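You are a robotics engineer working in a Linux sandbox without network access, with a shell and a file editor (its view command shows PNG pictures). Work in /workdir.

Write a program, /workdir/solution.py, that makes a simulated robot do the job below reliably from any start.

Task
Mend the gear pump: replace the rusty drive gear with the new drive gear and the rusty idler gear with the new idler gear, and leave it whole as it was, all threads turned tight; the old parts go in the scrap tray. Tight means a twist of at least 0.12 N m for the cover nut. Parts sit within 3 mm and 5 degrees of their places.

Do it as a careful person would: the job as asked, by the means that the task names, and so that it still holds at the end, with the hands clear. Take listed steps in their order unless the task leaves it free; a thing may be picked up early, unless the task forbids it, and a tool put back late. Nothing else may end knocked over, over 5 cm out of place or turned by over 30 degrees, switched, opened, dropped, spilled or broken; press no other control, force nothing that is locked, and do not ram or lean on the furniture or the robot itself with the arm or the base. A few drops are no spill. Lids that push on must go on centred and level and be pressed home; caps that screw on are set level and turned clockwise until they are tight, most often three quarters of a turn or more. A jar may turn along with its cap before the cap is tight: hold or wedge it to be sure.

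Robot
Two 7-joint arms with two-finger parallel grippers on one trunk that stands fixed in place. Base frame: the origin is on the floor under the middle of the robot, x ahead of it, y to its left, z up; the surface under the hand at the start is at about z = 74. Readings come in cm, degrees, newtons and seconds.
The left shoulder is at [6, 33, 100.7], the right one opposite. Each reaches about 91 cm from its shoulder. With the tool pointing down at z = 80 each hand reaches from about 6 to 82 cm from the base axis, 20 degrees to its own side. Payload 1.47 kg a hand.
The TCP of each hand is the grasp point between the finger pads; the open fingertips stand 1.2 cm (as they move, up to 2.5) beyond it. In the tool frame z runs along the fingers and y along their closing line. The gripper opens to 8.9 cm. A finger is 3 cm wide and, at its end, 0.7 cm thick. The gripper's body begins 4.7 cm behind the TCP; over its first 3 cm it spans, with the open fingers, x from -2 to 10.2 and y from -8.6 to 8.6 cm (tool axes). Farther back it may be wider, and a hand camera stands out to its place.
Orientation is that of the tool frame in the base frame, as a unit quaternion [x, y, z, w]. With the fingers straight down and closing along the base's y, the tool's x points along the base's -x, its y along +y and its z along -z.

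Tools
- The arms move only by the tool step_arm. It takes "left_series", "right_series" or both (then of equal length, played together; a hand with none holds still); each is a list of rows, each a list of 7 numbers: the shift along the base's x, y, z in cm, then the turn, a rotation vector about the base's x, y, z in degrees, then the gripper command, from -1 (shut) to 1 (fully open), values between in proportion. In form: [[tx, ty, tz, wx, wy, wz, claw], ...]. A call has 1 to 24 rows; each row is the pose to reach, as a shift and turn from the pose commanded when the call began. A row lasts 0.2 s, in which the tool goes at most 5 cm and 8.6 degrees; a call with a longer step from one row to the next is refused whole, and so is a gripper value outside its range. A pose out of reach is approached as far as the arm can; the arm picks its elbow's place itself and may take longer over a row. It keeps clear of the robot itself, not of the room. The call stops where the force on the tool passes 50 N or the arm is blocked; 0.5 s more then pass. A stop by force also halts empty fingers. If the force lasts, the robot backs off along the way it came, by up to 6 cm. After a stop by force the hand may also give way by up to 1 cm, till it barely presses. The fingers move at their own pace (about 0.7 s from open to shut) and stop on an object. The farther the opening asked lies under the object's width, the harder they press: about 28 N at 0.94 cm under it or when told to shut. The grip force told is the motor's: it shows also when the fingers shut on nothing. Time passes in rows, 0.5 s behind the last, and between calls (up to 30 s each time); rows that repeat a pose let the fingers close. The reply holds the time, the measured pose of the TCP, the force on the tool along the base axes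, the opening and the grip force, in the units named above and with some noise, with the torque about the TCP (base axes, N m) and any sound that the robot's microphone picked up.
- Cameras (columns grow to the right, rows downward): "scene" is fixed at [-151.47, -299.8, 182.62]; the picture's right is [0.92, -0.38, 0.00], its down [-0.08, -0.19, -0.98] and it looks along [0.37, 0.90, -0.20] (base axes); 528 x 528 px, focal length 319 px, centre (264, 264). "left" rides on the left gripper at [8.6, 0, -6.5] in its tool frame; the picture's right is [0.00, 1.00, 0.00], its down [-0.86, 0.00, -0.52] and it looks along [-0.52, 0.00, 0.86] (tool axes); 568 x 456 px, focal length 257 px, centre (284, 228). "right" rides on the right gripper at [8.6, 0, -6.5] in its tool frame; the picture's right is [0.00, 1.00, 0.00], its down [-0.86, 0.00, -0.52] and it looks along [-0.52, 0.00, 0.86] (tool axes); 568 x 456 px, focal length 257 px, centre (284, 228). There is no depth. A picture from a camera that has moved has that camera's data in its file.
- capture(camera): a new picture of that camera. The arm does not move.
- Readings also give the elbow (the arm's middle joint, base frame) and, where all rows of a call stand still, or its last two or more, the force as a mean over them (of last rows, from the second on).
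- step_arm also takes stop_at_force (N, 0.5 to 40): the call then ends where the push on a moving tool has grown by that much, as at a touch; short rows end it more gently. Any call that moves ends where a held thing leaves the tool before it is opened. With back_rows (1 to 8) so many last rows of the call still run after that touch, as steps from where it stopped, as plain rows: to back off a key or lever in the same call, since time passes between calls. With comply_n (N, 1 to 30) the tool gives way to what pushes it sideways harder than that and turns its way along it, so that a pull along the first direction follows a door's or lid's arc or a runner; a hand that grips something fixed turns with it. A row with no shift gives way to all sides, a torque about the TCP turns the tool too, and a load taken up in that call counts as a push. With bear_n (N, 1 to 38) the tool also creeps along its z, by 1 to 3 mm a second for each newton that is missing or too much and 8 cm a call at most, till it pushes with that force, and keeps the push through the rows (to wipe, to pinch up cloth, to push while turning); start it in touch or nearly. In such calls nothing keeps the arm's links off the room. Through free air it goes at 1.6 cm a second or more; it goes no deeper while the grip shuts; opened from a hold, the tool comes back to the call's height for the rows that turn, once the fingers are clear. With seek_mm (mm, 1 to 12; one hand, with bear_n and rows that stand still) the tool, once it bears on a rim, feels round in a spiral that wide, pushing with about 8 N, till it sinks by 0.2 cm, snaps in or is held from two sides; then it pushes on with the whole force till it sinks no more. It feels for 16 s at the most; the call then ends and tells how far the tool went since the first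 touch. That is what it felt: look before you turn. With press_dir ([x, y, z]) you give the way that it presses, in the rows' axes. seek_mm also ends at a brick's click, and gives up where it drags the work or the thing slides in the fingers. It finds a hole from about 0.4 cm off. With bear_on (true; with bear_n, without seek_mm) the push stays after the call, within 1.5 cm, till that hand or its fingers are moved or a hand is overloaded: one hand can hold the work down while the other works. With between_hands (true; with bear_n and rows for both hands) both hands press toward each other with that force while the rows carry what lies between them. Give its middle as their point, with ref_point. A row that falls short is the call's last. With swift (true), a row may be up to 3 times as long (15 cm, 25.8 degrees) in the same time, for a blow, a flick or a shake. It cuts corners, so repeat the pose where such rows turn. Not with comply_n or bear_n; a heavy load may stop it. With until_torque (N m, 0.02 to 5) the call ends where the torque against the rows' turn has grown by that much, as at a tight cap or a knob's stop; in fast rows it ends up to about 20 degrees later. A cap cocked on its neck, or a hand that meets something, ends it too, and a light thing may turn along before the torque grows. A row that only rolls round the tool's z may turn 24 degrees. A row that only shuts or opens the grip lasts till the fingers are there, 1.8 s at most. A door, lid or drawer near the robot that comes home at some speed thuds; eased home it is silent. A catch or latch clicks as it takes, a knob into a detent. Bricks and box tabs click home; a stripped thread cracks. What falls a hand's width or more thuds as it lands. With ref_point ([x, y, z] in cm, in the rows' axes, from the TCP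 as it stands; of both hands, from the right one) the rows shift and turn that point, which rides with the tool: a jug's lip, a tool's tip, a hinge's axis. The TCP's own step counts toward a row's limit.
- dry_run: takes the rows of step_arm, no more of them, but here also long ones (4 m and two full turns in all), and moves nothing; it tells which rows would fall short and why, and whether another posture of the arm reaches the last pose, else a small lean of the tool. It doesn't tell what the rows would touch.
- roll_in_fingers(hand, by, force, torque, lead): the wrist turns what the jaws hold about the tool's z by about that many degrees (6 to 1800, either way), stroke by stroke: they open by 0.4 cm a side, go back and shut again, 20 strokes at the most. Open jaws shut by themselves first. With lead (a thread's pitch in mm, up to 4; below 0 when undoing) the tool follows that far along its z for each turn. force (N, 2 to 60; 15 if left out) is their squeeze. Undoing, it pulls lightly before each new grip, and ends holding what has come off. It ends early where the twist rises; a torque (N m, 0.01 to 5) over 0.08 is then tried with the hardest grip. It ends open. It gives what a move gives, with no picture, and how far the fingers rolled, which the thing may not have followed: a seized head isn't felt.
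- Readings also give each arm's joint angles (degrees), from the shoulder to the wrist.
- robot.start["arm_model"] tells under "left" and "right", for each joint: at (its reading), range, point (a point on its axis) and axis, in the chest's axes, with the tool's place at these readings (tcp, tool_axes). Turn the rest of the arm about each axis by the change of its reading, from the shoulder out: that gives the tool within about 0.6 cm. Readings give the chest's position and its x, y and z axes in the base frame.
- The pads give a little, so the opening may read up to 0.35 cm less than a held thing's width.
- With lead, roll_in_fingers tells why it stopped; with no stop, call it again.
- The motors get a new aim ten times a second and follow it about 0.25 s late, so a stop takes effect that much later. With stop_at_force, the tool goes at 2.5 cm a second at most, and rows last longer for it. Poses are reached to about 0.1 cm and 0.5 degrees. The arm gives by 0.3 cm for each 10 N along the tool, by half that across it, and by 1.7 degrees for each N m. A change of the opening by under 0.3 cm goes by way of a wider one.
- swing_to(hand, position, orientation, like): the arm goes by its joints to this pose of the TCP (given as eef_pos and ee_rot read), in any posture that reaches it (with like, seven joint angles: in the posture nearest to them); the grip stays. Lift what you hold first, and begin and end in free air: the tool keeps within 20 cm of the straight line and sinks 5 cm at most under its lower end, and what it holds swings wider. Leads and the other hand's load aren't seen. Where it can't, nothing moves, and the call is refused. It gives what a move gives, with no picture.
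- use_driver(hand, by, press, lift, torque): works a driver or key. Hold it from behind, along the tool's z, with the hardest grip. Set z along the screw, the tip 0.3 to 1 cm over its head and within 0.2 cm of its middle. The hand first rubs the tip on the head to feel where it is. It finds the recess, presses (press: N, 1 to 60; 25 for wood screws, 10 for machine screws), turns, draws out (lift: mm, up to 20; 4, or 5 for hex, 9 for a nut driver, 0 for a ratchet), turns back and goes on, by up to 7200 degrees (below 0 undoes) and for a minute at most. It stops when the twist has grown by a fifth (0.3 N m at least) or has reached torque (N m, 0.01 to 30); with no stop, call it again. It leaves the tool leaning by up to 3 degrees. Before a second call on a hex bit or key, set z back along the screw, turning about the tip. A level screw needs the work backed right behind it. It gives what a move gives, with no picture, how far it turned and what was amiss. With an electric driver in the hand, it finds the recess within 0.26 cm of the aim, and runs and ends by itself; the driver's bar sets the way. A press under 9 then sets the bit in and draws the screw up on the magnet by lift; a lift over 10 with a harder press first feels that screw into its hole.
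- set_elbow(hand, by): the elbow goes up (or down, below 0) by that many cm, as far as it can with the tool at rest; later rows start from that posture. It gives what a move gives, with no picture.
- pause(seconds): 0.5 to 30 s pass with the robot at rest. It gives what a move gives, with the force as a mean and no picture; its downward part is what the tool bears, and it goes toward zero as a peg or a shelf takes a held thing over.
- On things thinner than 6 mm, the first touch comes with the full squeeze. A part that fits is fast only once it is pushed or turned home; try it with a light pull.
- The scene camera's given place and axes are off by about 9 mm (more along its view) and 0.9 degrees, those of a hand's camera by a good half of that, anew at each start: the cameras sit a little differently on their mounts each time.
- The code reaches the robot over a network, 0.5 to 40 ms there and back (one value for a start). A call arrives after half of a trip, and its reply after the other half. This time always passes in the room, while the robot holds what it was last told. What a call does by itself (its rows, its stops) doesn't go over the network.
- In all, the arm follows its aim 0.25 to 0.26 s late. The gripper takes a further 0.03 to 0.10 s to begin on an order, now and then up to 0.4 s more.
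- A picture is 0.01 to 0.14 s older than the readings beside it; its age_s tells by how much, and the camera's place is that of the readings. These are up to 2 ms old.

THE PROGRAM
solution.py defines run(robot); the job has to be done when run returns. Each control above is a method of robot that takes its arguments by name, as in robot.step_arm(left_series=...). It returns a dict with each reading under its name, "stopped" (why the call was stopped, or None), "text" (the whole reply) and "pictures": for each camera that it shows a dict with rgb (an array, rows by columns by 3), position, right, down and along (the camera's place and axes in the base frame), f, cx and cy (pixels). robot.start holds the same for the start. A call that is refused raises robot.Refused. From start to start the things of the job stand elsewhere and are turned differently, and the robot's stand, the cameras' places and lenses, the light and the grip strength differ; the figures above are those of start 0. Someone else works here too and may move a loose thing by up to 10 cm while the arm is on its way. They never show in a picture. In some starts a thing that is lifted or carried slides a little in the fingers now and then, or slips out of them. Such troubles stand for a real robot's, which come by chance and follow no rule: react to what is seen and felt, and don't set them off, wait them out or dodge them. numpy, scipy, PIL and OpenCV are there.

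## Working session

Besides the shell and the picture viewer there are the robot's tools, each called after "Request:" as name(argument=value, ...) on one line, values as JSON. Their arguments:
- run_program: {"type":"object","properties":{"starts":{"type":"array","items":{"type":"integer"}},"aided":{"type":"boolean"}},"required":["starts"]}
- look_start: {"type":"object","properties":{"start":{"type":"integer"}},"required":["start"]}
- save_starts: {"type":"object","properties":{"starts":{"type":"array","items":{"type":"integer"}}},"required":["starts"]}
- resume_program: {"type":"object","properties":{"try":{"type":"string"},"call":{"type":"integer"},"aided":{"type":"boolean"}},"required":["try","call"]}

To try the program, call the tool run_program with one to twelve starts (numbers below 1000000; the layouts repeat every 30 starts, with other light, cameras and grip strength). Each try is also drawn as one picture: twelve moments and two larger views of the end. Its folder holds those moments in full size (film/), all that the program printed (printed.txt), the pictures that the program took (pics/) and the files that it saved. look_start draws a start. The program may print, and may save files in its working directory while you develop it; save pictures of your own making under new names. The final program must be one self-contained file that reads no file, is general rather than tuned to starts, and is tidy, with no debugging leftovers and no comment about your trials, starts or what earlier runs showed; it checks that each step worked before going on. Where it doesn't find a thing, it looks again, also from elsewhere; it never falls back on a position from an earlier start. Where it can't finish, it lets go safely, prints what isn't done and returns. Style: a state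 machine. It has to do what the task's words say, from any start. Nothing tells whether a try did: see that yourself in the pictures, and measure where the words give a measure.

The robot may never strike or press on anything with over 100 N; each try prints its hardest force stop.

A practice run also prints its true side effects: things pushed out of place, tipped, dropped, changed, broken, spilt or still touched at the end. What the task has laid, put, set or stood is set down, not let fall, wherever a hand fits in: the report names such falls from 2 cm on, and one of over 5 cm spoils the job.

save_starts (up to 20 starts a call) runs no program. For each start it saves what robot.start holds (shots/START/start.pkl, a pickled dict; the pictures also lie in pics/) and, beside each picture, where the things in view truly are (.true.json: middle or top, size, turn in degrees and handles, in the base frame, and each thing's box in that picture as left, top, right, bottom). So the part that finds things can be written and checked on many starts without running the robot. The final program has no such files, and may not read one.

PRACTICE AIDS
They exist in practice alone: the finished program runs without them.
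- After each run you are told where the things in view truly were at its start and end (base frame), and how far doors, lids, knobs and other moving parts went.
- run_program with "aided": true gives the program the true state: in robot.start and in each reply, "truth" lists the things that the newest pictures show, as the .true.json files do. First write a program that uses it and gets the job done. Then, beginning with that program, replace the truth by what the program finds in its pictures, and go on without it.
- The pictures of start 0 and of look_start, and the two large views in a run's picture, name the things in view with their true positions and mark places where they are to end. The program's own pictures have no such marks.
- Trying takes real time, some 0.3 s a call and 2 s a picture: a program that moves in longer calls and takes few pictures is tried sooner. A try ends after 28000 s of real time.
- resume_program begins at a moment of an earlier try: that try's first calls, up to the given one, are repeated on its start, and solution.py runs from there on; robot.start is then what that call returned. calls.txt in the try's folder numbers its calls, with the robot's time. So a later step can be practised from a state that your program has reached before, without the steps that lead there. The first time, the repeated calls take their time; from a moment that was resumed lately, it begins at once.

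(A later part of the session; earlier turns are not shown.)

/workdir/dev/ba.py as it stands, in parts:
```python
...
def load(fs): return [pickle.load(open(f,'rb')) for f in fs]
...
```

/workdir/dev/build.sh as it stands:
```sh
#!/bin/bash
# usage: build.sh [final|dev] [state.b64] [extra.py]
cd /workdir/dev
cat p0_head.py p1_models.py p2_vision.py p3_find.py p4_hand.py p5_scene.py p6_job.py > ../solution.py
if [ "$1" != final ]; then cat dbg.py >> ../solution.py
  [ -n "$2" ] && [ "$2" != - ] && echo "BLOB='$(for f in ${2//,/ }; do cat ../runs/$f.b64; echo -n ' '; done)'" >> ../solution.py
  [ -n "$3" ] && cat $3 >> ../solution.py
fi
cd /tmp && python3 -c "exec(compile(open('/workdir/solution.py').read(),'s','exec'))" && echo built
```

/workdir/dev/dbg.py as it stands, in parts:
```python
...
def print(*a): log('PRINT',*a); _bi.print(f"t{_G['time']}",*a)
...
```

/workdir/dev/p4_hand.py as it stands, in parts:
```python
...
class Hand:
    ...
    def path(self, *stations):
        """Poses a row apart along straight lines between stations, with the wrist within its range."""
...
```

```bash
cd /workdir/runs; for r in 016_* 017_* 018_* 023_* 026_*; do echo $r $(ls $r/v*.pkl 2>/dev/null | wc -l) $(grep -c "TRAY" $r/log.txt) "$(grep -h PRINT $r/log.txt | sed 's/.*PRINT //' | cut -c1-70 | head -4 | tr '\n' '|')"; done | cut -c1-260; grep -h "TRAY" 017_*/log.txt 016_*/log.txt| grep -v False | cut -c1-200
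```

```text
016_start10 27 2 In scrap: no hand has a clear way there|In scrap: no hand has a clear way there|In scrap: no hand has a clear way there|In scrap: no hand has a clear way there|
016_start15 51 4 The pump is mended.|
016_start18 86 4 In pick_up: the fingers shut to 0.0 cm on the cover nut, not to 1.7|In pick_up: the cover nut is not where it was|In set_aside: the cover nut slipped out of the fingers|In pick_up: no hand has a clear way there|
016_start2 41 4 In mount: the left hand fell 1.8 cm and 1 degrees short (stopped in ro|In mount: no hand has a clear way there|In set_aside: the new idler gear did not come to rest where it should|In set_aside: the new idler gear did not come to rest where it 
016_start22 54 4 In mount: the left hand fell 1.4 cm and 1 degrees short (None)|In mount: the cover nut does not go home|The pump is mended.|
016_start28 26 0 In survey: a new gear is not to be seen|
016_start5 47 4 In mount: the cover nut does not go home|The pump is mended.|
016_start7 59 4 In pick_up: the fingers shut to 0.0 cm on the wear plate, not to 5.6|In pick_up: the wear plate is not where it was|In mount: the wear plate slipped out of the fingers|The pump is mended.|
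017_start0 51 4 In mount: the cover nut slipped out of the fingers|The pump is mended.|
017_start1 56 4 The pump is mended.|
017_start10 65 4 In pick_up: the fingers shut to 0.0 cm on the cover nut, not to 1.7|In pick_up: the cover nut is not where it was|The pump is mended.|
017_start11 59 4 In set_aside: the wear plate slipped out of the fingers|In pick_up: the fingers shut to 0.0 cm on the wear plate, not to 5.6|In pick_up: the wear plate is not where it was|In mount: the pump cover slipped out of the fingers|
017_start18 20 0 
017_start19 53 4 In pick_up: the fingers met something on their way down|The pump is mended.|
017_start2 65 5 In scrap: the rusty idler gear did not come to rest where it should|In pick_up: the fingers shut to 0.0 cm on the cover nut, not to 1.7|In pick_up: the cover nut is not where it was|The pump is mended.|
017_start23 57 4 The pump is mended.|
017_start28 68 4 In pick_up: the fingers shut to 0.0 cm on the new idler gear, not to 1|In pick_up: the new idler gear is not where it was|In pick_up: the new idler gear slipped out of the fingers|In mount: the new idler gear slipped out of the fingers|
017_start3 48 4 The pump is mended.|
017_start6 47 4 The pump is mended.|
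017_start9 20 0 
018_start12 22 0 In set_aside: the cover nut slipped out of the fingers|In pick_up: no hand has a clear way there|In pick_up: no hand has a clear way there|In pick_up: no hand has a clear way there|
018_start13 193 2 In set_aside: the cover nut slipped out of the fingers|In set_aside: the cover nut slipped out of the fingers|In pick_up: the cover nut is not where it was|In set_aside: the wear plate slipped out of the fingers|
018_start14 65 4 In set_aside: the cover nut slipped out of the fingers|In scrap: the rusty drive gear slipped out of the fingers|In mount: the cover nut slipped out of the fingers|In mount: the cover nut slipped out of the fingers|
018_start16 60 4 In set_aside: the pump cover slipped out of the fingers|In scrap: the rusty idler gear slipped out of the fingers|In pick_up: the fingers shut to 2.7 cm on the rusty idler gear, not to|In pick_up: the fingers shut to 2.2 cm on the rusty idler 
018_start17 21 0 In unscrew: the fingers shut to 0.0 cm on the cover nut, not to 1.7|In set_aside: the cover nut slipped out of the fingers|In pick_up: no hand has a clear way there|In pick_up: no hand has a clear way there|
018_start18 110 0 In set_aside: the cover nut slipped out of the fingers|In hunt: the cover nut is not to be seen|In hunt: the cover nut is not to be seen|In hunt: the cover nut is not to be seen|
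018_start7 28 0 In set_aside: the wear plate slipped out of the fingers|In set_aside: the wear plate slipped out of the fingers|In pick_up: no hand has a clear way there|In pick_up: no hand has a clear way there|
018_start9 60 0 In set_aside: the cover nut slipped out of the fingers|In set_aside: the wear plate slipped out of the fingers|In set_aside: the wear plate slipped out of the fingers|In scrap: the rusty drive gear slipped out of the fingers|
023_start18 74 4 In mount: the new idler gear slipped out of the fingers|In mount: the new idler gear slipped out of the fingers|In pick_up: the fingers met something on their way down|In drag: the new idler gear was out of the fingers' reach, and has bee|
023_start20 303 4 In set_aside: the cover nut slipped out of the fingers|In set_aside: the cover nut slipped out of the fingers|In drag: the cover nut was out of the fingers' reach, and has been dra|In drag: the cover nut was out of the fingers' reach, and has
023_start21 76 4 In pick_up: the pump cover slipped out of the fingers|In set_aside: the pump cover slipped out of the fingers|In mount: the new drive gear slipped out of the fingers|In mount: the new idler gear slipped out of the fingers|
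023_start24 46 4 The pump is mended.|
023_start25 70 4 In set_aside: the wear plate slipped out of the fingers|In mount: the new idler gear slipped out of the fingers|In mount: the new idler gear slipped out of the fingers|In mount: the cover nut slipped out of the fingers|
023_start26 97 4 In pick_up: the pump cover slipped out of the fingers|In set_aside: the wear plate slipped out of the fingers|In scrap: the rusty idler gear slipped out of the fingers|In mount: the new drive gear slipped out of the fingers|
023_start28 61 4 In set_aside: the pump cover slipped out of the fingers|In mount: the pump cover slipped out of the fingers|In mount: the cover nut slipped out of the fingers|In mount: the cover nut slipped out of the fingers|
023_start29 52 4 In set_aside: the pump cover slipped out of the fingers|In set_aside: the wear plate slipped out of the fingers|In mount: the new idler gear slipped out of the fingers|In mount: the pump cover does not go home|
026_start100 51 4 The pump is mended.|
026_start101 55 4 In set_aside: the cover nut slipped out of the fingers|In set_aside: the wear plate slipped out of the fingers|The pump is mended.|
026_start102 47 4 The pump is mended.|
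026_start103 58 4 In set_aside: the wear plate slipped out of the fingers|In pick_up: the fingers met something on their way down|In pick_up: the cover nut is not where it was|The pump is mended.|
026_start104 51 4 In set_aside: the pump cover slipped out of the fingers|The pump is mended.|
026_start105 51 4 The pump is mended.|
026_start106 46 4 The pump is mended.|
026_start107 46 4 The pump is mended.|
```

```bash
cd /workdir/dev; mkdir -p v7; cp p?_*.py dbg.py v7/; ./build.sh final; md5sum ../solution.py; tail -4 ../solution.py
```

```text
built
63b4f6aa0894f48866caadeb6921d115  ../solution.py

def run(robot):
    repair = Repair(robot)
    repair.run(repair.find_pump)
```

Request:
run_program(starts=[108,109,110,111,112,113,114,115])

```text
start 108: the program ran to its end; ended at 890 s after 601 calls; force stops 0; side effects: none; picture: runs/027_start108/film.png
truly, at the start (base frame, cm): new drive gear middle [52.3, -18.9, 78.7], turned 111.0 degrees; new idler gear middle [67.1, -16.1, 76.1], turned 92.0 degrees; wear plate middle [51.0, 8.5, 80.9], turned -90.0 degrees; pump cover middle [51.0, 8.5, 82.4], turned -90.0 degrees; cover nut middle [51.0, 14.3, 83.7], turned -90.0 degrees; cover nut middle [51.0, 2.7, 83.7], turned -90.0 degrees; rusty drive gear middle [51.0, 10.3, 80.3], turned -90.0 degrees; scrap top [40.0, -17.5, 74.4], turned -90.0 degrees; scrap tray middle [40.0, -17.5, 75.7], turned -90.0 degrees; leaflet middle [72.5, 14.9, 87.3], turned -94.0 degrees
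truly, at the end (base frame, cm): 
In set_aside: the cover nut slipped out of the fingers
In set_aside: the cover nut slipped out of the fingers
In set_aside: the cover nut slipped out of the fingers
In mount: the cover nut slipped out of the fingers
In drag: the cover nut was out of the fingers' reach, and has been dragged
In drag: the cover nut was out of the fingers' reach, and has been dragged
In drag: the cover nut was out of the fingers' reach, and has been dragged
In drag: the cover nut was out of the fingers' reach, and has been dragged
In drag: the cover nut was out of the fingers' reach, and has been dragged
In drag: the cover nut was out of the fingers' reach, and has been dragged
In drag: the cover nut was out of the fingers' reach, and has been dragged
In set_aside: no hand has a clear way there
In finish: no hand has a clear way there
Not done: cover nut to the pump; cover nut to the pump.

start 109: the program ran to its end; ended at 811 s after 468 calls; force stops 0; side effects: none; picture: runs/027_start109/film.png
truly, at the start (base frame, cm): new drive gear middle [70.2, 2.7, 78.7], turned -115.0 degrees; new idler gear middle [53.9, -14.0, 76.4], turned -69.0 degrees; wear plate middle [56.0, 3.5, 80.9], turned -90.0 degrees; pump cover middle [56.0, 3.5, 82.4], turned -90.0 degrees; cover nut middle [56.0, 9.3, 83.7], turned -90.0 degrees; cover nut middle [56.0, -2.3, 83.7], turned -90.0 degrees; rusty drive gear middle [56.0, 5.3, 80.3], turned -90.0 degrees; scrap top [44.5, -22.5, 74.4], turned -87.0 degrees; scrap tray middle [44.5, -22.5, 75.7], turned -87.0 degrees
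truly, at the end (base frame, cm): new drive gear middle [56.0, 5.3, 80.3], turned -111.0 degrees; wear plate middle [56.0, 3.5, 80.9], turned -90.0 degrees; pump cover middle [56.0, 3.5, 82.4], turned -90.0 degrees; cover nut middle [56.0, 9.3, 83.7], turned -36.0 degrees; cover nut middle [56.0, -2.3, 83.7], turned 58.0 degrees; rusty drive gear middle [45.5, -20.1, 76.5], turned -152.0 degrees; rusty idler gear middle [45.2, -26.7, 76.4], turned -54.0 degrees; scrap top [44.5, -22.5, 74.4], turned -87.0 degrees; scrap tray middle [44.5, -22.5, 75.7], turned -87.0 degrees
In mount: the wear plate slipped out of the fingers
In pick_up: the fingers shut to 0.0 cm on the wear plate, not to 5.6
In mount: the pump cover slipped out of the fingers
The pump is mended.

start 110: the program ran to its end; ended at 673 s after 368 calls; force stops 0; side effects: none; picture: runs/027_start110/film.png
truly, at the start (base frame, cm): new drive gear middle [43.3, 16.3, 78.7], turned -108.0 degrees; new idler gear middle [68.9, -5.3, 77.4], turned 41.0 degrees; wear plate middle [56.0, 18.5, 80.9], turned -90.0 degrees; pump cover middle [56.0, 18.5, 82.4], turned -90.0 degrees; cover nut middle [56.0, 24.3, 83.7], turned -90.0 degrees; cover nut middle [56.0, 12.7, 83.7], turned -90.0 degrees; rusty drive gear middle [56.0, 20.3, 80.3], turned -90.0 degrees; scrap top [45.0, -7.5, 74.4], turned -90.0 degrees; scrap tray middle [45.0, -7.5, 75.7], turned -90.0 degrees
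truly, at the end (base frame, cm): new drive gear middle [56.0, 20.4, 80.3], turned -120.0 degrees; wear plate middle [56.0, 18.6, 80.9], turned -90.0 degrees; pump cover middle [56.0, 18.6, 82.4], turned -90.0 degrees; cover nut middle [56.0, 24.3, 83.7], turned -45.0 degrees; cover nut middle [56.0, 12.7, 83.7], turned -31.0 degrees; rusty drive gear middle [45.5, -9.5, 76.5], turned 149.0 degrees; rusty idler gear middle [45.7, -3.0, 76.4], turned 32.0 degrees; scrap top [45.0, -7.5, 74.4], turned -90.0 degrees
The pump is mended.

start 111: the program ran to its end; ended at 678 s after 365 calls; force stops 0; side effects: none; picture: runs/027_start111/film.png
truly, at the start (base frame, cm): new drive gear middle [63.7, 8.2, 78.7], turned 17.0 degrees; new idler gear middle [63.8, -8.7, 77.4], turned -112.0 degrees; wear plate middle [51.0, 8.5, 80.9], turned -90.0 degrees; pump cover middle [51.0, 8.5, 82.4], turned -90.0 degrees; cover nut middle [51.0, 14.3, 83.7], turned -90.0 degrees; cover nut middle [51.0, 2.7, 83.7], turned -90.0 degrees; rusty drive gear middle [51.0, 10.3, 80.3], turned -90.0 degrees; scrap top [40.0, -17.5, 74.4], turned -90.0 degrees; scrap tray middle [40.0, -17.5, 75.7], turned -90.0 degrees; leaflet middle [81.2, 13.2, 87.3], turned -80.0 degrees
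truly, at the end (base frame, cm): new drive gear middle [51.0, 10.4, 80.3], turned -2.0 degrees; wear plate middle [51.0, 8.5, 80.9], turned -90.0 degrees; pump cover middle [51.0, 8.6, 82.4], turned -90.0 degrees; cover nut middle [51.0, 14.3, 83.7], turned 13.0 degrees; cover nut middle [51.0, 2.7, 83.7], turned 45.0 degrees; rusty drive gear middle [39.7, -19.4, 76.5], turned -150.0 degrees; rusty idler gear middle [40.6, -13.4, 76.4], turned -97.0 degrees; scrap top [40.0, -17.5, 74.4], turned -90.0 degrees; scrap tray middle [40.0, -17.5, 75.7], turned -90.0 degrees
The pump is mended.

start 112: the program ran to its end; ended at 729 s after 420 calls; force stops 0; side effects: none; picture: runs/027_start112/film.png
truly, at the start (base frame, cm): new drive gear middle [40.9, -8.7, 78.7], turned -14.0 degrees; new idler gear middle [49.0, -24.8, 76.5], turned -97.0 degrees; wear plate middle [51.0, -1.5, 80.9], turned -90.0 degrees; pump cover middle [51.0, -1.5, 82.4], turned -90.0 degrees; cover nut middle [51.0, 4.3, 83.7], turned -90.0 degrees; cover nut middle [51.0, -7.3, 83.7], turned -90.0 degrees; rusty drive gear middle [51.0, 0.3, 80.3], turned -90.0 degrees; scrap top [39.2, -27.4, 74.4], turned -88.0 degrees; scrap tray middle [39.2, -27.4, 75.7], turned -88.0 degrees; leaflet middle [84.9, 11.7, 87.3], turned -92.0 degrees
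truly, at the end (base frame, cm): new drive gear middle [51.0, 0.3, 80.3], turned 1.0 degrees; wear plate middle [51.0, -1.5, 80.9], turned -90.0 degrees; pump cover middle [51.0, -1.5, 82.4], turned -90.0 degrees; cover nut middle [51.0, 4.3, 83.7], turned 42.0 degrees; cover nut middle [51.0, -7.3, 83.7], turned 44.0 degrees; rusty drive gear middle [40.4, -25.0, 76.5], turned -149.0 degrees; rusty idler gear middle [39.5, -32.2, 76.4], turned -93.0 degrees; scrap top [39.2, -27.4, 74.4], turned -88.0 degrees; scrap tray middle [39.2, -27.4, 75.7], turned -88.0 degrees
The pump is mended.

start 113: the program ran to its end; ended at 799 s after 435 calls; force stops 0; side effects: none; picture: runs/027_start113/film.png
truly, at the start (base frame, cm): new drive gear middle [71.0, -7.9, 78.7], turned -13.0 degrees; new idler gear middle [68.4, -20.9, 76.4], turned 156.0 degrees; wear plate middle [51.0, 8.5, 80.9], turned -90.0 degrees; pump cover middle [51.0, 8.5, 82.4], turned -90.0 degrees; cover nut middle [51.0, 14.3, 83.7], turned -90.0 degrees; cover nut middle [51.0, 2.7, 83.7], turned -90.0 degrees; rusty drive gear middle [51.0, 10.3, 80.3], turned -90.0 degrees; scrap top [40.0, -17.5, 74.4], turned -90.0 degrees; scrap tray middle [40.0, -17.5, 75.7], turned -90.0 degrees
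truly, at the end (base frame, cm): new drive gear middle [51.0, 10.3, 80.3], turned 3.0 degrees; wear plate middle [51.0, 8.5, 80.9], turned -90.0 degrees; pump cover middle [51.0, 8.5, 82.4], turned -90.0 degrees; cover nut middle [51.0, 14.3, 83.7], turned -14.0 degrees; cover nut middle [51.0, 2.7, 83.7], turned 74.0 degrees; rusty drive gear middle [38.8, -19.2, 76.5], turned -126.0 degrees; rusty idler gear middle [41.3, -14.3, 76.5], turned -151.0 degrees; scrap top [40.0, -17.5, 74.4], turned -90.0 degrees; scrap tray middle [40.0, -17.5, 75.7], turned -90.0 degrees
In pick_up: the wear plate slipped out of the fingers
The pump is mended.

start 114: the program ran to its end; ended at 666 s after 363 calls; force stops 0; side effects: none; picture: runs/027_start114/film.png
truly, at the start (base frame, cm): new drive gear middle [61.7, -6.6, 78.7], turned 144.0 degrees; new idler gear middle [39.3, 1.5, 77.4], turned 78.0 degrees; wear plate middle [51.0, 3.5, 80.9], turned -90.0 degrees; pump cover middle [51.0, 3.5, 82.4], turned -90.0 degrees; cover nut middle [51.0, 9.3, 83.7], turned -90.0 degrees; cover nut middle [51.0, -2.3, 83.7], turned -90.0 degrees; rusty drive gear middle [51.0, 5.3, 80.3], turned -90.0 degrees; scrap top [40.0, -22.5, 74.4], turned -90.0 degrees; scrap tray middle [40.0, -22.5, 75.7], turned -90.0 degrees
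truly, at the end (base frame, cm): wear plate middle [51.1, 3.6, 80.9], turned -90.0 degrees; pump cover middle [51.0, 3.5, 82.4], turned -90.0 degrees; cover nut middle [51.0, 9.3, 83.7], turned 14.0 degrees; cover nut middle [51.0, -2.3, 83.7], turned -22.0 degrees; rusty drive gear middle [40.7, -24.4, 76.5], turned 59.0 degrees; rusty idler gear middle [40.9, -18.1, 76.4], turned 32.0 degrees; scrap top [40.0, -22.5, 74.4], turned -90.0 degrees; scrap tray middle [40.0, -22.5, 75.7], turned -90.0 degrees
The pump is mended.

start 115: the program ran to its end; ended at 1803 s after 1135 calls; force stops 0; side effects: gp cover on the floor; picture: runs/027_start115/film.png
truly, at the start (base frame, cm): new drive gear middle [50.6, -25.3, 78.7], turned 6.0 degrees; new idler gear middle [62.0, 5.9, 77.4], turned 10.0 degrees; wear plate middle [51.0, 3.5, 80.9], turned -90.0 degrees; pump cover middle [51.0, 3.5, 82.4], turned -90.0 degrees; cover nut middle [51.0, 9.3, 83.7], turned -90.0 degrees; cover nut middle [51.0, -2.3, 83.7], turned -90.0 degrees; rusty drive gear middle [51.0, 5.3, 80.3], turned -90.0 degrees; scrap top [40.0, -22.5, 74.4], turned -90.0 degrees; scrap tray middle [40.0, -22.5, 75.7], turned -90.0 degrees
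truly, at the end (base frame, cm): new drive gear middle [50.6, -25.3, 78.7], turned 6.0 degrees; new idler gear middle [62.0, 5.9, 77.4], turned 10.0 degrees; wear plate middle [51.0, 3.5, 80.9], turned -90.0 degrees; cover nut middle [60.6, 26.1, 74.7], turned 90.0 degrees; rusty drive gear middle [51.0, 5.3, 80.3], turned -90.0 degrees; rusty idler gear middle [51.0, 1.7, 79.0], turned -75.0 degrees; scrap top [40.0, -22.5, 74.4], turned -90.0 degrees; scrap tray middle [40.0, -22.5, 75.7], turned -90.0 degrees
In set_aside: the pump cover slipped out of the fingers
In hunt: the pump cover is not to be seen
In hunt: the pump cover is not to be seen
In hunt: the pump cover is not to be seen
In hunt: the pump cover is not to be seen
In hunt: the pump cover is not to be seen
In hunt: the pump cover is not to be seen
In hunt: the pump cover is not to be seen
In hunt: the pump cover is not to be seen
Not done: pump cover to the bench; wear plate to the bench; rusty drive gear to the tray; rusty idler gear to the tray; new drive gear to the pump; new idler gear to the pump; wear plate to the pump; pump cover to the pump; cover nut to the pump; cover nut to the pump.
```

```bash
cd /workdir/runs; ls 027_start108 027_start115; ls 027_start108/pics | wc -l; ls 027_start115/pics | wc -l; ls 027_start108/film; head -5 027_start115/calls.txt; ls 027_start115/pics | head -60 | tr '\n' ' '
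```

```text
027_start108:
calls.txt
film
film.png
pics
printed.txt
solution.py

027_start115:
calls.txt
film
film.png
pics
printed.txt
solution.py
182
480
00_0s.png
01_35s.png
02_65s.png
03_102s.png
04_152s.png
05_215s.png
06_277s.png
07_386s.png
08_542s.png
09_706s.png
10_784s.png
11_890s.png
1 6.5 s swing_to
2 9.9 s swing_to
3 10.0 s dry_run
4 14.1 s step_arm
5 15.2 s pause
000_left.json 000_left.png 000_right.json 000_right.png 000_scene.json 000_scene.png 008_right.json 008_right.png 012_right.json 012_right.png 017_right.json 017_right.png 022_right.json 022_right.png 026_right.json 026_right.png 034_left.json 034_left.png 038_left.json 038_left.png 043_left.json 043_left.png 047_left.json 047_left.png 052_left.json 052_left.png 057_left.json 057_left.png 063_left.json 063_left.png 068_left.json 068_left.png 076_right.json 076_right.png 081_right.json 081_right.png 086_right.json 086_right.png 094_left.json 094_left.png 1001_right.json 1001_right.png 1005_right.json 1005_right.png 1011_left.json 1011_left.png 1015_left.json 1015_left.png 1019_left.json 1019_left.png 1025_right.json 1025_right.png 1029_right.json 1029_right.png 1033_right.json 1033_right.png 1039_left.json 1039_left.png 1043_left.json 1043_left.png 
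```

View /workdir/runs/027_start115/film.png

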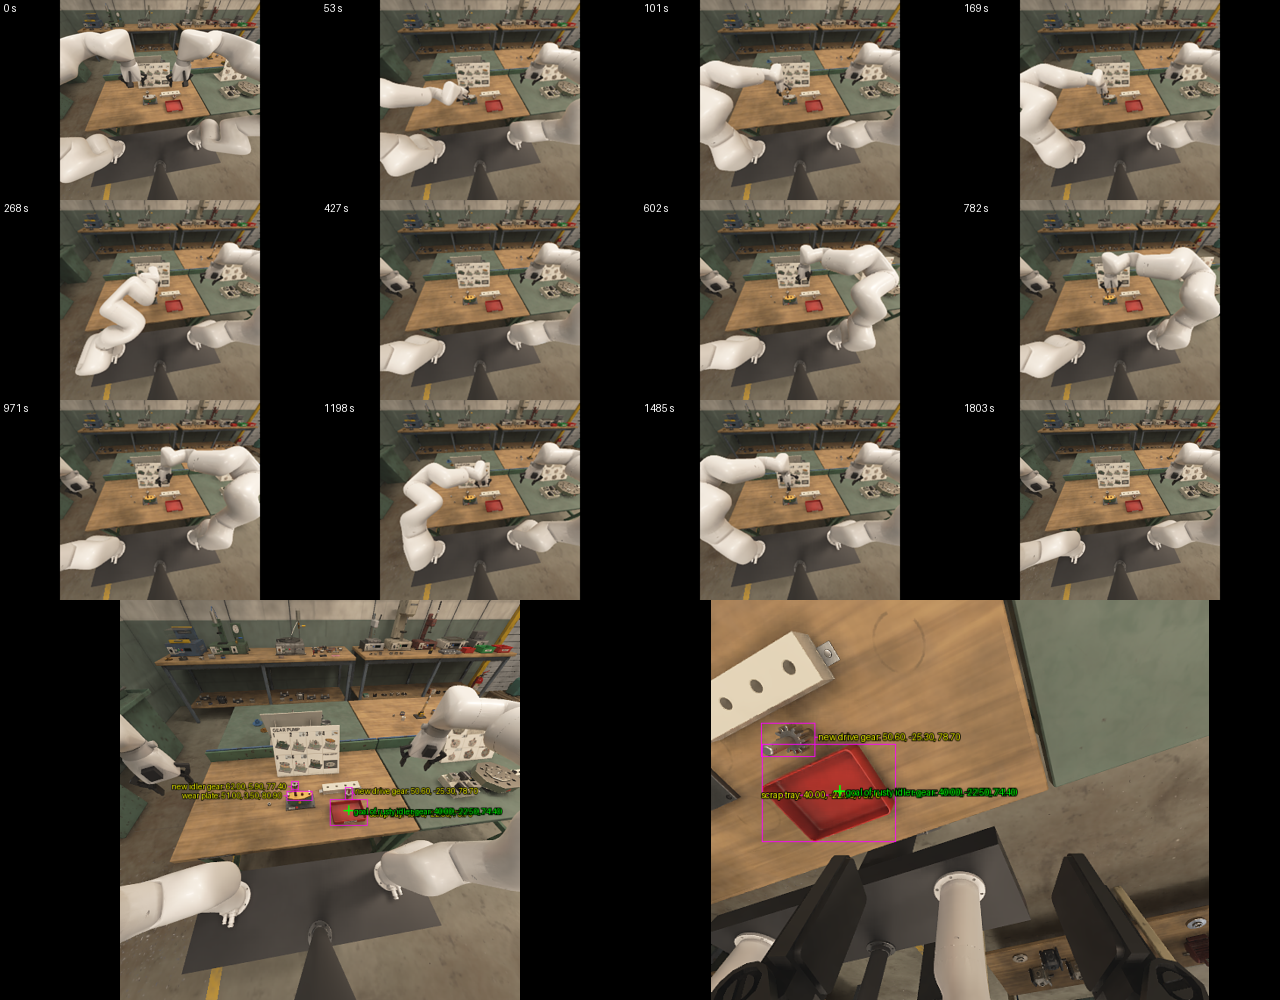

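```bash
cd /workdir/runs; python3 - <<'E'
import json,glob,os,numpy as np
for r,lo,hi in (('027_start115',120,200),('027_start108',380,610)):
    print(r)
    calls={int(l.split()[0]):l.split()[1] for l in open(r+'/calls.txt')}
    fs=sorted(glob.glob(r+'/pics/*.json'),key=lambda f:int(os.path.basename(f).split('_')[0]))
    for f in fs:
        n=int(os.path.basename(f).split('_')[0])
        if lo<=n<=hi:
            d=json.load(open(f)); 
            R=np.array([d['right'],d['down'],d['along']]).T
            C=np.array([[0, 1, 0], [-0.856, 0, -0.517], [-0.517, 0, 0.856]]).T
            Rt=R@C.T; p=np.array(d['position'])-Rt@np.array([8.64,-0.03,-6.52])
            print(os.path.basename(f),calls.get(n),'tcp',p.round(1),'z',Rt[:,2].round(2))
E
sed -n 140,175p 027_start115/calls.txt | tr '\n' ';'
```

```text
027_start115
127_left.json 257.6 tcp [51.5 21.5 90.4] z [-0. -0. -1.]
137_left.json 275.5 tcp [50.9 -2.3 91.4] z [-0.  0. -1.]
168_left.json 331.5 tcp [60.5 26.  90.5] z [-0.  0. -1.]
172_left.json 334.6 tcp [60.5 26.  91.1] z [-0.  0. -1.]
191_left.json 366.7 tcp [43.7  3.5 91.1] z [-0.  0. -1.]
195_left.json 371.1 tcp [43.7  3.5 91.1] z [-0.  0. -1.]
199_left.json 374.4 tcp [41.1  5.6 90.7] z [ 0.2  -0.16 -0.97]
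027_start108
387_left.json 605.4 tcp [42.4 24.6 91. ] z [-0.  0. -1.]
392_left.json 625.2 tcp [42.5 24.5 91.1] z [-0. -0. -1.]
397_left.json 628.3 tcp [42.5 24.4 91. ] z [ 0.   -0.01 -1.  ]
402_left.json 634.2 tcp [42.6 20.4 82.7] z [-0.    0.71 -0.7 ]
413_left.json 648.1 tcp [51.1  5.5 95.4] z [-0.01  0.71 -0.7 ]
419_left.json 655.8 tcp [50.9  5.5 90.4] z [-0.01  0.71 -0.7 ]
423_left.json 660.1 tcp [54.6 36.5 81.9] z [-0.01  0.   -1.  ]
432_left.json 666.6 tcp [50.6  8.6 90.3] z [ 0.  0. -1.]
439_left.json 679.5 tcp [51.   8.4 89.4] z [-0.01  0.01 -1.  ]
443_left.json 689.2 tcp [36.4 10.9 82. ] z [ 0.01  0.01 -1.  ]
452_left.json 697.6 tcp [51.   8.6 89.9] z [ 0.    0.01 -1.  ]
459_left.json 704.4 tcp [51.   8.3 89.3] z [ 0.    0.01 -1.  ]
463_left.json 715.0 tcp [51.4 26.2 82.6] z [ 0.  0. -1.]
475_left.json 723.8 tcp [51.2 20.4 91.1] z [-0.  0. -1.]
479_left.json 728.5 tcp [51.2 20.2 91. ] z [ 0.  0. -1.]
484_left.json 741.8 tcp [48.  21.1 90.7] z [ 0.25 -0.07 -0.97]
497_left.json 753.1 tcp [51.4 24.6 91. ] z [ 0. -0. -1.]
501_left.json 756.8 tcp [48.  25.1 90.7] z [ 0.25 -0.04 -0.97]
505_left.json 767.3 tcp [48.  25.1 90.7] z [ 0.25 -0.05 -0.97]
519_left.json 779.6 tcp [53.1 23.3 91.3] z [-0.  0. -1.]
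523_left.json 784.3 tcp [49.8 23.9 90.7] z [ 0.25 -0.06 -0.97]
527_left.json 794.5 tcp [49.8 24.1 90.9] z [ 0.26 -0.05 -0.97]
541_left.json 805.5 tcp [53.7 25.9 90.8] z [ 0.25 -0.03 -0.97]
545_left.json 813.5 tcp [56.9 25.5 91.2] z [ 0. -0. -1.]
549_left.json 822.8 tcp [56.9 25.6 91.1] z [ 0. -0. -1.]
562_left.json 832.2 tcp [53.5 27.7 91.2] z [-0.  0. -1.]
566_left.json 840.6 tcp [50.2 27.9 90.9] z [ 0.25 -0.03 -0.97]
570_left.json 849.2 tcp [50.1 28.  91. ] z [ 0.26 -0.03 -0.96]
584_left.json 860.3 tcp [57.2 30.  91.1] z [-0. -0. -1.]
588_left.json 866.8 tcp [57.1 30.1 91.1] z [ 0. -0. -1.]
592_left.json 872.4 tcp [53.8 30.4 90.8] z [ 0.26 -0.02 -0.97]
606_left.json None tcp [53.3 32.3 91.1] z [ 0.   -0.01 -1.  ]
610_left.json None tcp [53.1 32.4 91. ] z [-0.    0.01 -1.  ]
140 277.4 s capture;141 282.8 s step_arm;142 285.0 s step_arm;143 286.2 s step_arm;144 287.3 s step_arm;145 287.4 s dry_run;146 290.6 s step_arm;147 291.8 s step_arm;148 294.4 s step_arm;149 295.7 s step_arm;150 298.3 s step_arm;151 298.5 s dry_run;152 300.2 s step_arm;153 301.2 s step_arm;154 301.2 s dry_run;155 302.2 s step_arm;156 303.2 s pause;157 303.3 s capture;158 303.3 s dry_run;159 305.3 s step_arm;160 306.3 s pause;161 306.4 s capture;162 306.4 s dry_run;163 309.2 s step_arm;164 310.2 s pause;165 310.3 s capture;166 328.2 s dry_run;167 330.5 s step_arm;168 331.5 s pause;169 331.5 s capture;170 331.6 s dry_run;171 333.6 s step_arm;172 334.6 s pause;173 334.6 s capture;174 334.7 s dry_run;175 336.9 s step_arm;
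```

View /workdir/runs/027_start108/film.png

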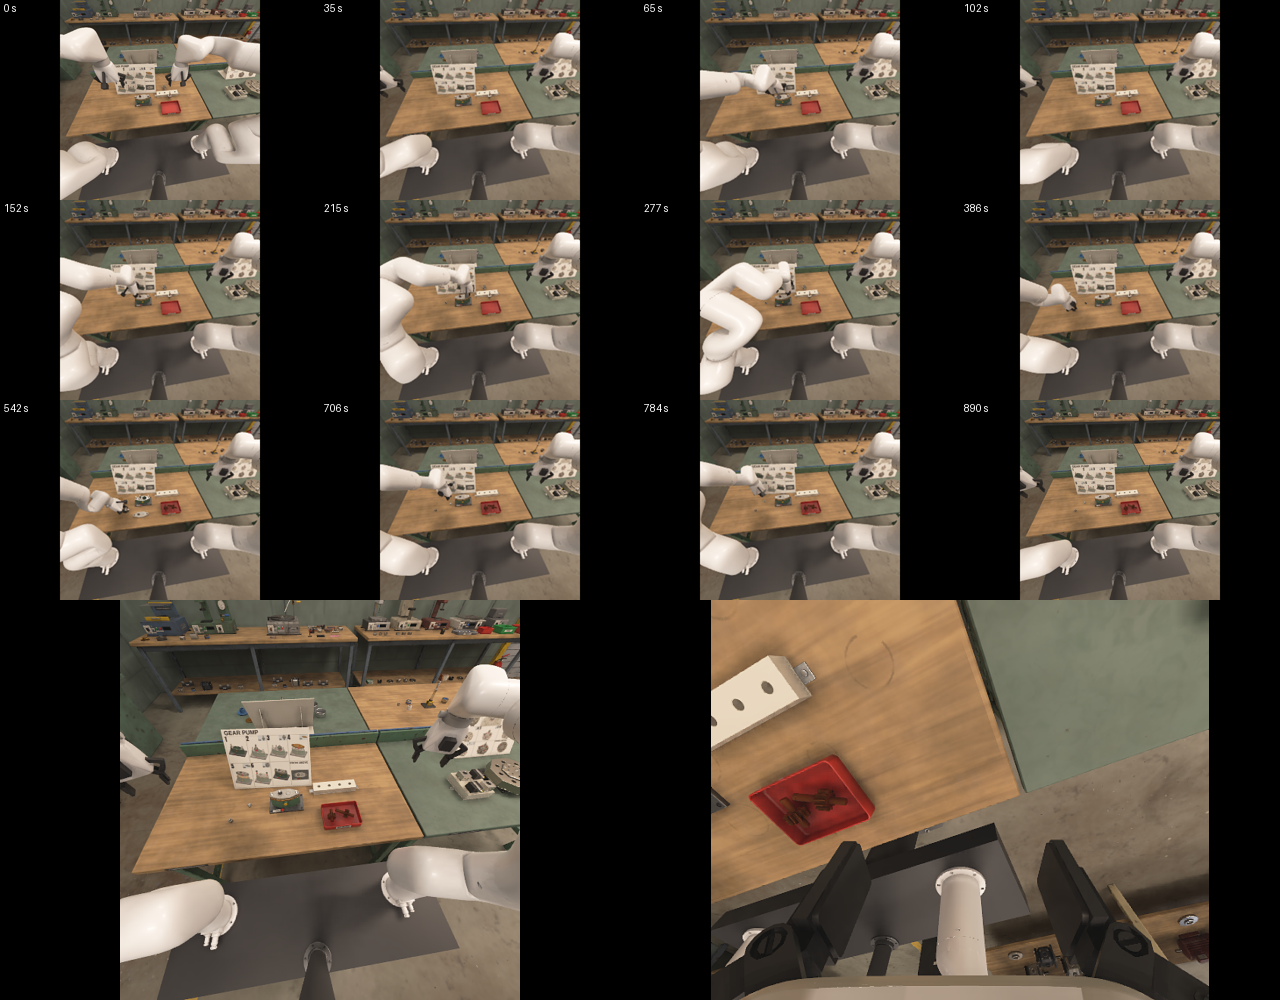

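```bash
cd /workdir/runs; mkdir -p /workdir/v; python3 - <<'E'
from PIL import Image
import glob,os
def sheet(r,ns,out):
    ims=[Image.open(glob.glob(f'{r}/pics/{n}_*.png')[0]).convert('RGB') for n in ns]
    W,H=ims[0].size; cols=3; rows=-(-len(ims)//cols)
    S=Image.new('RGB',(W*cols,H*rows))
    for k,im in enumerate(ims): S.paste(im,(W*(k%cols),H*(k//cols)))
    S.save(out)
sheet('027_start108',[463,475,479,497,501,545,549,584,606],'/workdir/v/a.png')
print(sorted(int(os.path.basename(f).split('_')[0]) for f in glob.glob('027_start115/pics/*.png'))[:50])
E
awk '$1>=455' 027_start108/calls.txt | awk '{printf "%s:%s:%s ",$1,$2,substr($4,1,4)}'
```

```text
[0, 0, 0, 8, 12, 17, 22, 26, 34, 38, 43, 47, 52, 57, 63, 68, 76, 81, 86, 94, 127, 137, 168, 172, 191, 195, 199, 204, 208, 212, 217, 221, 225, 233, 237, 241, 248, 252, 256, 263, 267, 271, 279, 283, 287, 291, 296, 300, 307, 311]
455:700.0:step 456:701.0:paus 457:701.0:capt 458:702.5:dry_ 459:704.4:step 460:706.0:step 461:708.7:step 462:710.8:step 463:715.0:step 464:716.0:step 465:717.4:step 466:718.5:step 467:718.5:dry_ 468:719.6:step 469:720.6:paus 470:720.7:capt 471:720.7:dry_ 472:722.8:step 473:723.8:paus 474:723.8:capt 475:723.8:dry_ 476:726.2:step 477:727.2:paus 478:727.2:capt 479:728.5:dry_ 480:730.8:step 481:732.3:step 482:735.1:step 483:737.6:step 484:741.8:step 485:742.7:step 486:744.0:step 487:745.7:step 488:745.8:dry_ 489:747.1:step 490:748.1:paus 491:748.1:capt 492:748.1:dry_ 493:750.5:step 494:751.5:paus 495:751.5:capt 496:751.5:dry_ 497:753.1:step 498:754.1:paus 499:754.1:capt 500:755.5:dry_ 501:756.8:step 502:758.3:step 503:761.1:step 504:763.2:step 505:767.3:step 506:768.3:step 507:769.4:step 508:770.3:step 509:770.4:dry_ 510:771.1:step 511:772.1:paus 512:772.1:capt 513:772.2:dry_ 514:775.0:step 515:776.1:paus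 516:776.1:capt 517:776.1:dry_ 518:778.6:step 519:779.6:paus 520:779.6:capt 521:781.1:dry_ 522:782.8:step 523:784.3:step 524:787.0:step 525:789.4:step 526:793.5:step 527:794.5:step 528:795.8:step 529:796.9:step 530:796.9:dry_ 531:798.1:step 532:799.2:paus 533:799.2:capt 534:799.2:dry_ 535:801.3:step 536:802.3:paus 537:802.4:capt 538:802.4:dry_ 539:804.5:step 540:805.5:paus 541:805.5:capt 542:806.9:dry_ 543:809.2:step 544:810.7:step 545:813.5:step 546:815.7:step 547:819.8:step 548:821.5:step 549:822.8:step 550:823.7:step 551:823.8:dry_ 552:824.9:step 553:825.9:paus 554:825.9:capt 555:826.0:dry_ 556:828.3:step 557:829.3:paus 558:829.3:capt 559:829.4:dry_ 560:831.2:step 561:832.2:paus 562:832.2:capt 563:833.7:dry_ 564:836.3:step 565:837.9:step 566:840.6:step 567:842.8:step 568:846.9:step 569:847.8:step 570:849.2:step 571:850.1:step 572:850.1:dry_ 573:851.5:step 574:852.5:paus 575:852.5:capt 576:852.5:dry_ 577:854.5:step 578:855.5:paus 579:855.5:capt 580:855.5:dry_ 581:857.8:step 582:858.9:paus 583:858.9:capt 584:860.3:dry_ 585:864.2:step 586:865.7:set_ 587:866.8:paus 588:866.8:capt 589:867.6:step 590:870.1:step 591:871.4:step 592:872.4:step 593:875.8:step 594:876.0:dry_ 595:877.5:step 596:882.8:step 597:884.3:step 598:885.5:step 599:886.4:step 600:886.4:dry_ 601:889.9:step 
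```

View /workdir/v/a.png

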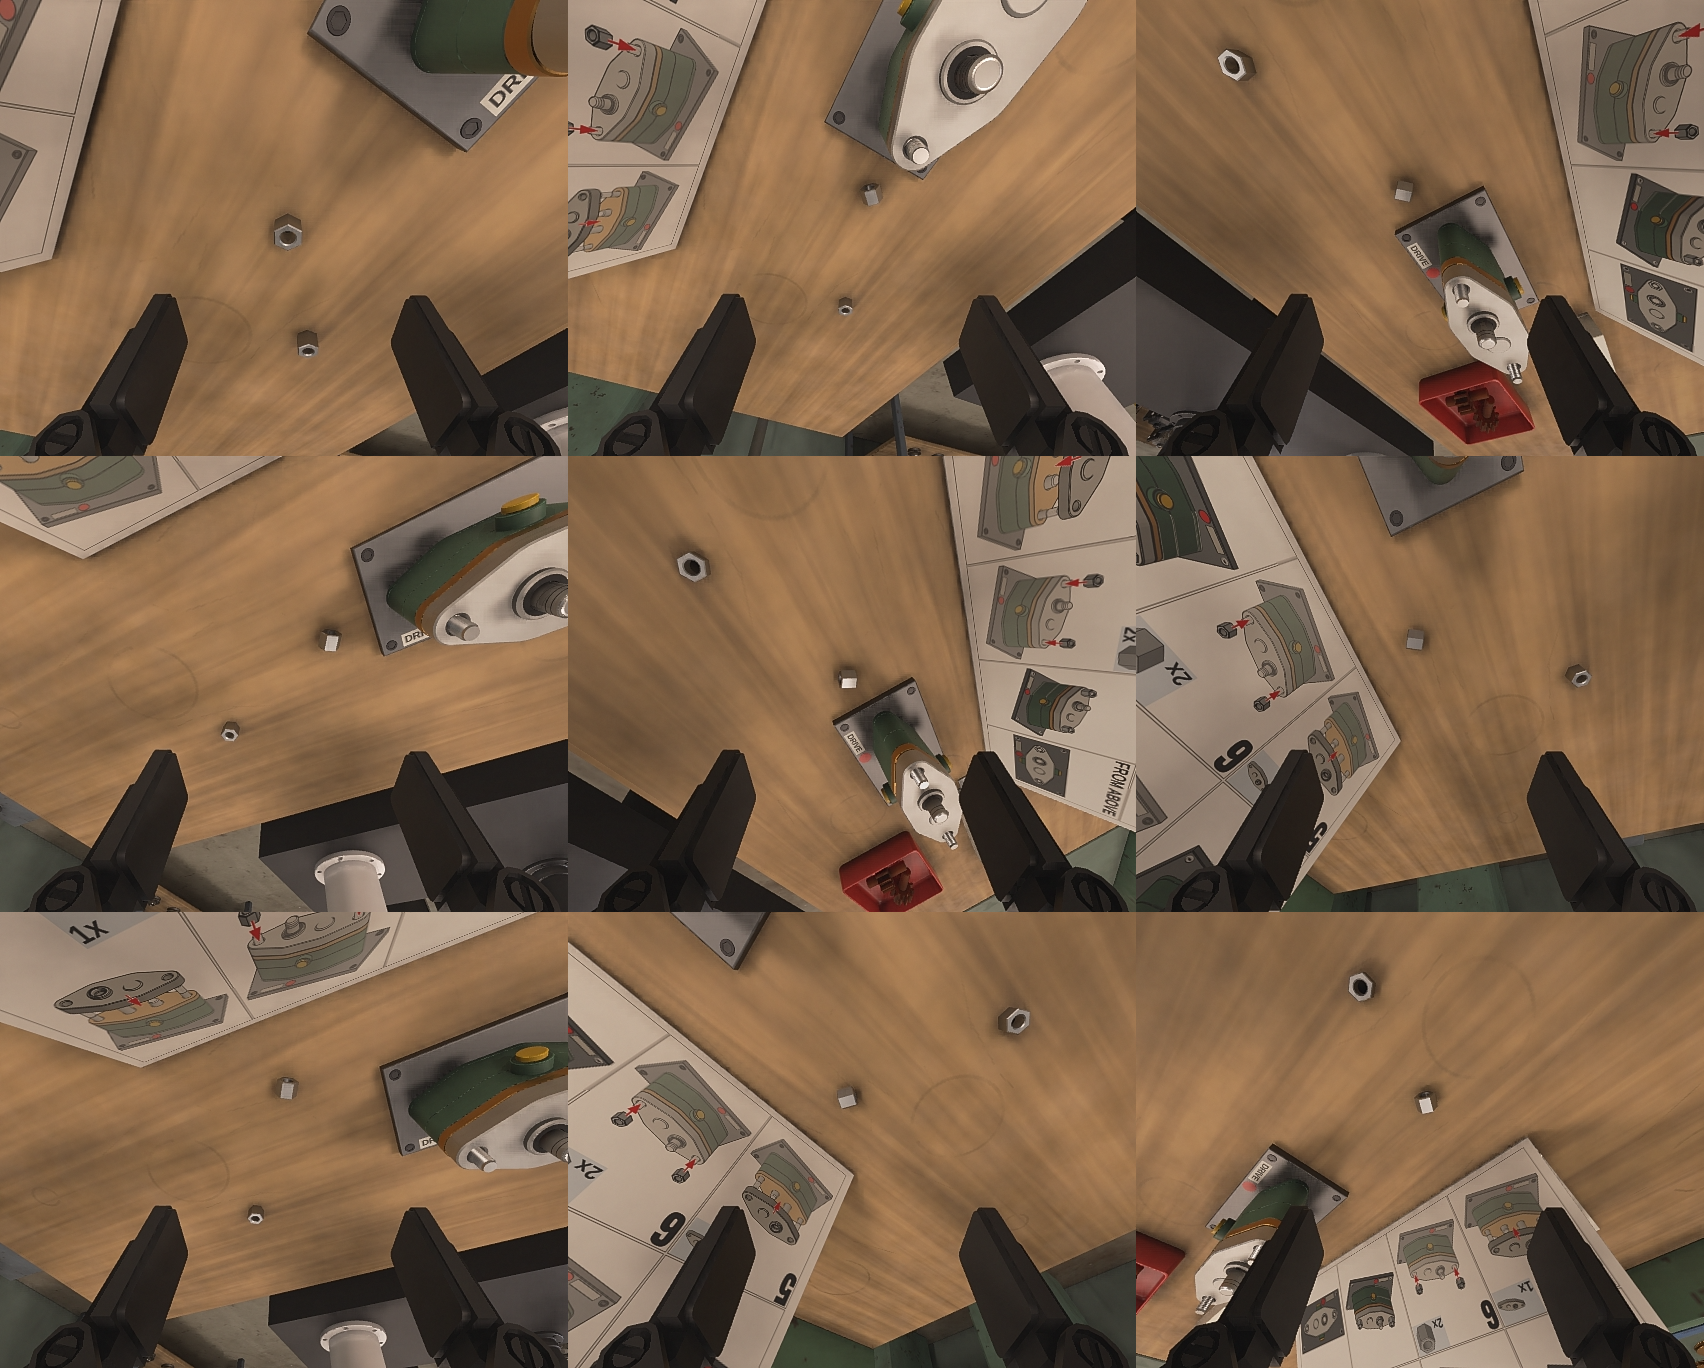

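```bash
cd /workdir/dev; cp ../solution.py v7/solution_final.py; echo "LIMIT=1300" > xl.py; ./build.sh dev - xl.py; cat fake.py
```

```text
built
"""Kinematic stand-in to smoke-test the planner offline (vision replaced by given poses)."""
import sys,pickle,os,time
os.makedirs('/tmp/fk',exist_ok=True); os.chdir('/tmp/fk')
src=open('/workdir/solution.py').read(); exec(compile(src,'/workdir/solution.py','exec'))
LAY=pickle.load(open('/workdir/dev/layouts.pkl','rb'))
class Fake:
    class Refused(Exception): pass
    def __init__(s,n):
        s.start=pickle.load(open(f'/workdir/shots/{n}/start.pkl','rb')); s.t=0
        s.P={h:pose(s.start[h+'_eef_pos'],Rotation.from_quat(s.start[h+'_ee_rot']).as_matrix()) for h in('left','right')}
        s.op={'left':8.9,'right':8.9}; s.turned=0
    def reply(s,stopped=None,fz=0):
        r={'stopped':stopped,'time':round(s.t,1),'chest position':s.start['chest position']}
        for h,P in s.P.items():
            r.update({h+'_eef_pos':P[:3,3].tolist(),h+'_ee_rot':Rotation.from_matrix(P[:3,:3]).as_quat().tolist(),h+'_opening':s.op[h],h+'_contact_force':[0,0,fz],h+'_wrist_torque':[0,0,0.3],h+'_gripper_force':0,h+'_joint angles':[0]*7})
        return r
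    def pause(s,seconds): s.t+=seconds; return s.reply()
    def capture(s,camera): r=s.reply(); pic=dict(s.start['pictures'][camera]); C=s.P[camera]@CAMERA; pic.update(position=C[:3,3],right=C[:3,0],down=C[:3,1],along=C[:3,2]); r['pictures']={camera:pic}; return r
    def swing_to(s,hand,position,orientation,like): s.t+=3.5; s.P[hand]=pose(position,Rotation.from_quat(orientation).as_matrix()); return s.reply()
    def dry_run(s,**k):
        (n,rows),=k.items(); h=n[:-7]; H=getattr(_G['job'],h)
        return 'every row is in reach' if all(H.spare_reach(nudged(s.P[h],np.array(r[:6])))>0 for r in rows) else 'short'
    def step_arm(s,stop_at_force=None,until_torque=None,**k):
        (n,rows),=k.items(); h=n[:-7]; P0=s.P[h]; j=_G['job']; H=getattr(j,h); assert len(rows)<=24; fz=0
        for r in rows:
            Q=nudged(P0,np.array(r[:6])); d=rotvec(Q@inv(s.P[h])); a=np.linalg.norm(d); s.t+=0.2
            roll=a>1 and abs(unit(d)@Q[:3,2])>0.9995
            if np.linalg.norm((Q-s.P[h])[:3,3])>5 or a>(24 if roll else 8.6): raise s.Refused(f'step {a} {(Q-s.P[h])[:3,3]}')
            if stop_at_force and H.part and Q[2,3]<s.P[h][2,3]:
                p=H.part; W=Q@p.pose
                if j.jobs[0][1]=='pump' and flat_distance(W[:3,3],p.seat[:3,3])<1: g=W[2,3]-p.seat[2,3]-0.95*(p.kind=='nut')
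                else: g=apply(W,p.model.corners)[:,2].min()-74-0.4*(j.jobs[0][1]=='tray')
                if g<0: s.P[h]=lifted(Q,-g); s.t+=.5; return s.reply('touch')
            if stop_at_force==4 and H.part and Q[2,3]>s.P[h][2,3]: return s.reply('touch')
            if until_torque and j.part.pose[2,3]-j.part.seat[2,3]<0.02: return s.reply('torque')
            s.P[h]=Q; want=(r[6]+1)/2*8.9
            if want<0.8:
                w={'nut':1.7,'plate':5.6,'cover':5.6}.get(j.part.kind) or (H.grip.width if H.part else 4.0 if s.op[h]>3.9 else 1.4)
                want=w
            if abs(want-s.op[h])>0.1: s.t+=0.3
            s.op[h]=want
        s.t+=.5
        if j.jobs and j.part.kind=='nut' and j.part.where=='stud' and j.part.pose[2,3]-j.part.seat[2,3]<0.85: fz=-4
        return s.reply(None,fz)
def truth(n):
    T=LAY[n]; c=T['pump cover']['centre']; pump=pose([c[0],c[1],74]); t=T['scrap tray']
    l=T.get('leaflet',{'centre':[c[0]+21,c[1],0],'yaw':-90}); Rz=rot(Z*(l['yaw']+90))
    fx={'tray':pose([*t['centre'][:2],74],rot(Z*(t['yaw']+90))),'rack':shifted(pump,[7,-26,0]),'leaflet':pose(np.r_[l['centre'][:2],74]-Rz[:,0]*19.3/2,Rz@rot(Y*-63))}
    G={}
    for k in GEAR_TOP:
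        g=T[f'new {k} gear']; off=(GEAR_TOP[k]-GEAR_FOOT)/2
        az=AZ.get(n,g['yaw']+90) if g['tilt']>5 else g['yaw']
        R=rot(Z*az)@rot(Y*g['tilt'])@rot(Z*15); P=pose(np.array(g['centre'])-R[:,2]*off,R)
        G[k]=resting(MODELS[k],R,np.r_[P[:2,3],74])
    if 'leaflet' not in T: fx['leaflet'][0,3]=max(fx['leaflet'][0,3],*[p[0,3]+3 for p in G.values() if abs(p[1,3]-c[1])<24])
    return pump,fx,G
AZ={}
def one(n,az=None):
    global _LOG; _LOG=open(f'log{n}_{az}.txt','w')
    global find_pump,calibrate,find_fixture,strangers,find_gear,bare_bench,fit,best_fit,search,home_in,colour_fits
    if az is not None: AZ[n]=az
    pump,fx,G=truth(n)
    find_pump=lambda v,l:[(pump,.7)]; calibrate=lambda v,p:(pump,.7); find_fixture=lambda name,*a:(fx[name],.5)
    strangers=lambda *a:[np.r_[p[:2,3],74] for p in G.values()]
    def find_gear(v,spot,*a):
        j=_G['job']
        if j.jobs: return j.part.kind,j.part.pose,.6
        k=min(G,key=lambda k:flat_distance(G[k][:3,3],spot)); return k,G[k],.6
    def bare_bench(v,l):
        g=bench_grid(74); b=(g[...,0]>pump[0,3]-26)&(g[...,0]<pump[0,3]+25)&(g[...,1]<pump[1,3]+32)
        for m,P in _G['job'].scene.things():
            pts=hull(apply(P,m.corners)[:,:2]); b&=cv2.fillConvexPoly(np.zeros(b.shape,np.uint8),np.rint((pts-(20,-55))*2).astype(np.int32)[:,::-1].copy(),1)==0
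        return 0.5*ndimage.distance_transform_edt(np.pad(b,1))[1:-1,1:-1]
    fit=lambda m,v,p,*a,**k:(p,.6)
    best_fit=lambda m,v,st,*a,**k:(st[0],.6); search=lambda m,v,st,*a,**k:st; home_in=lambda m,v,st,*a:(st[0],0); colour_fits=lambda v,p,P:p is _G["job"].part
    _pk.dump=lambda *a:None
    _G.update(calls=0,time=0,pics=0); t=time.time()
    _bi.print('== layout',n,az); f=Fake(n); run(f); _bi.print('   robot time',round(f.t),'calls',_G['calls'],'pics',_G['pics'],'cpu',round(time.time()-t))
if __name__=='__main__':
    for a in sys.argv[1:]:
        one(*[int(x) for x in a.split(':')])
```

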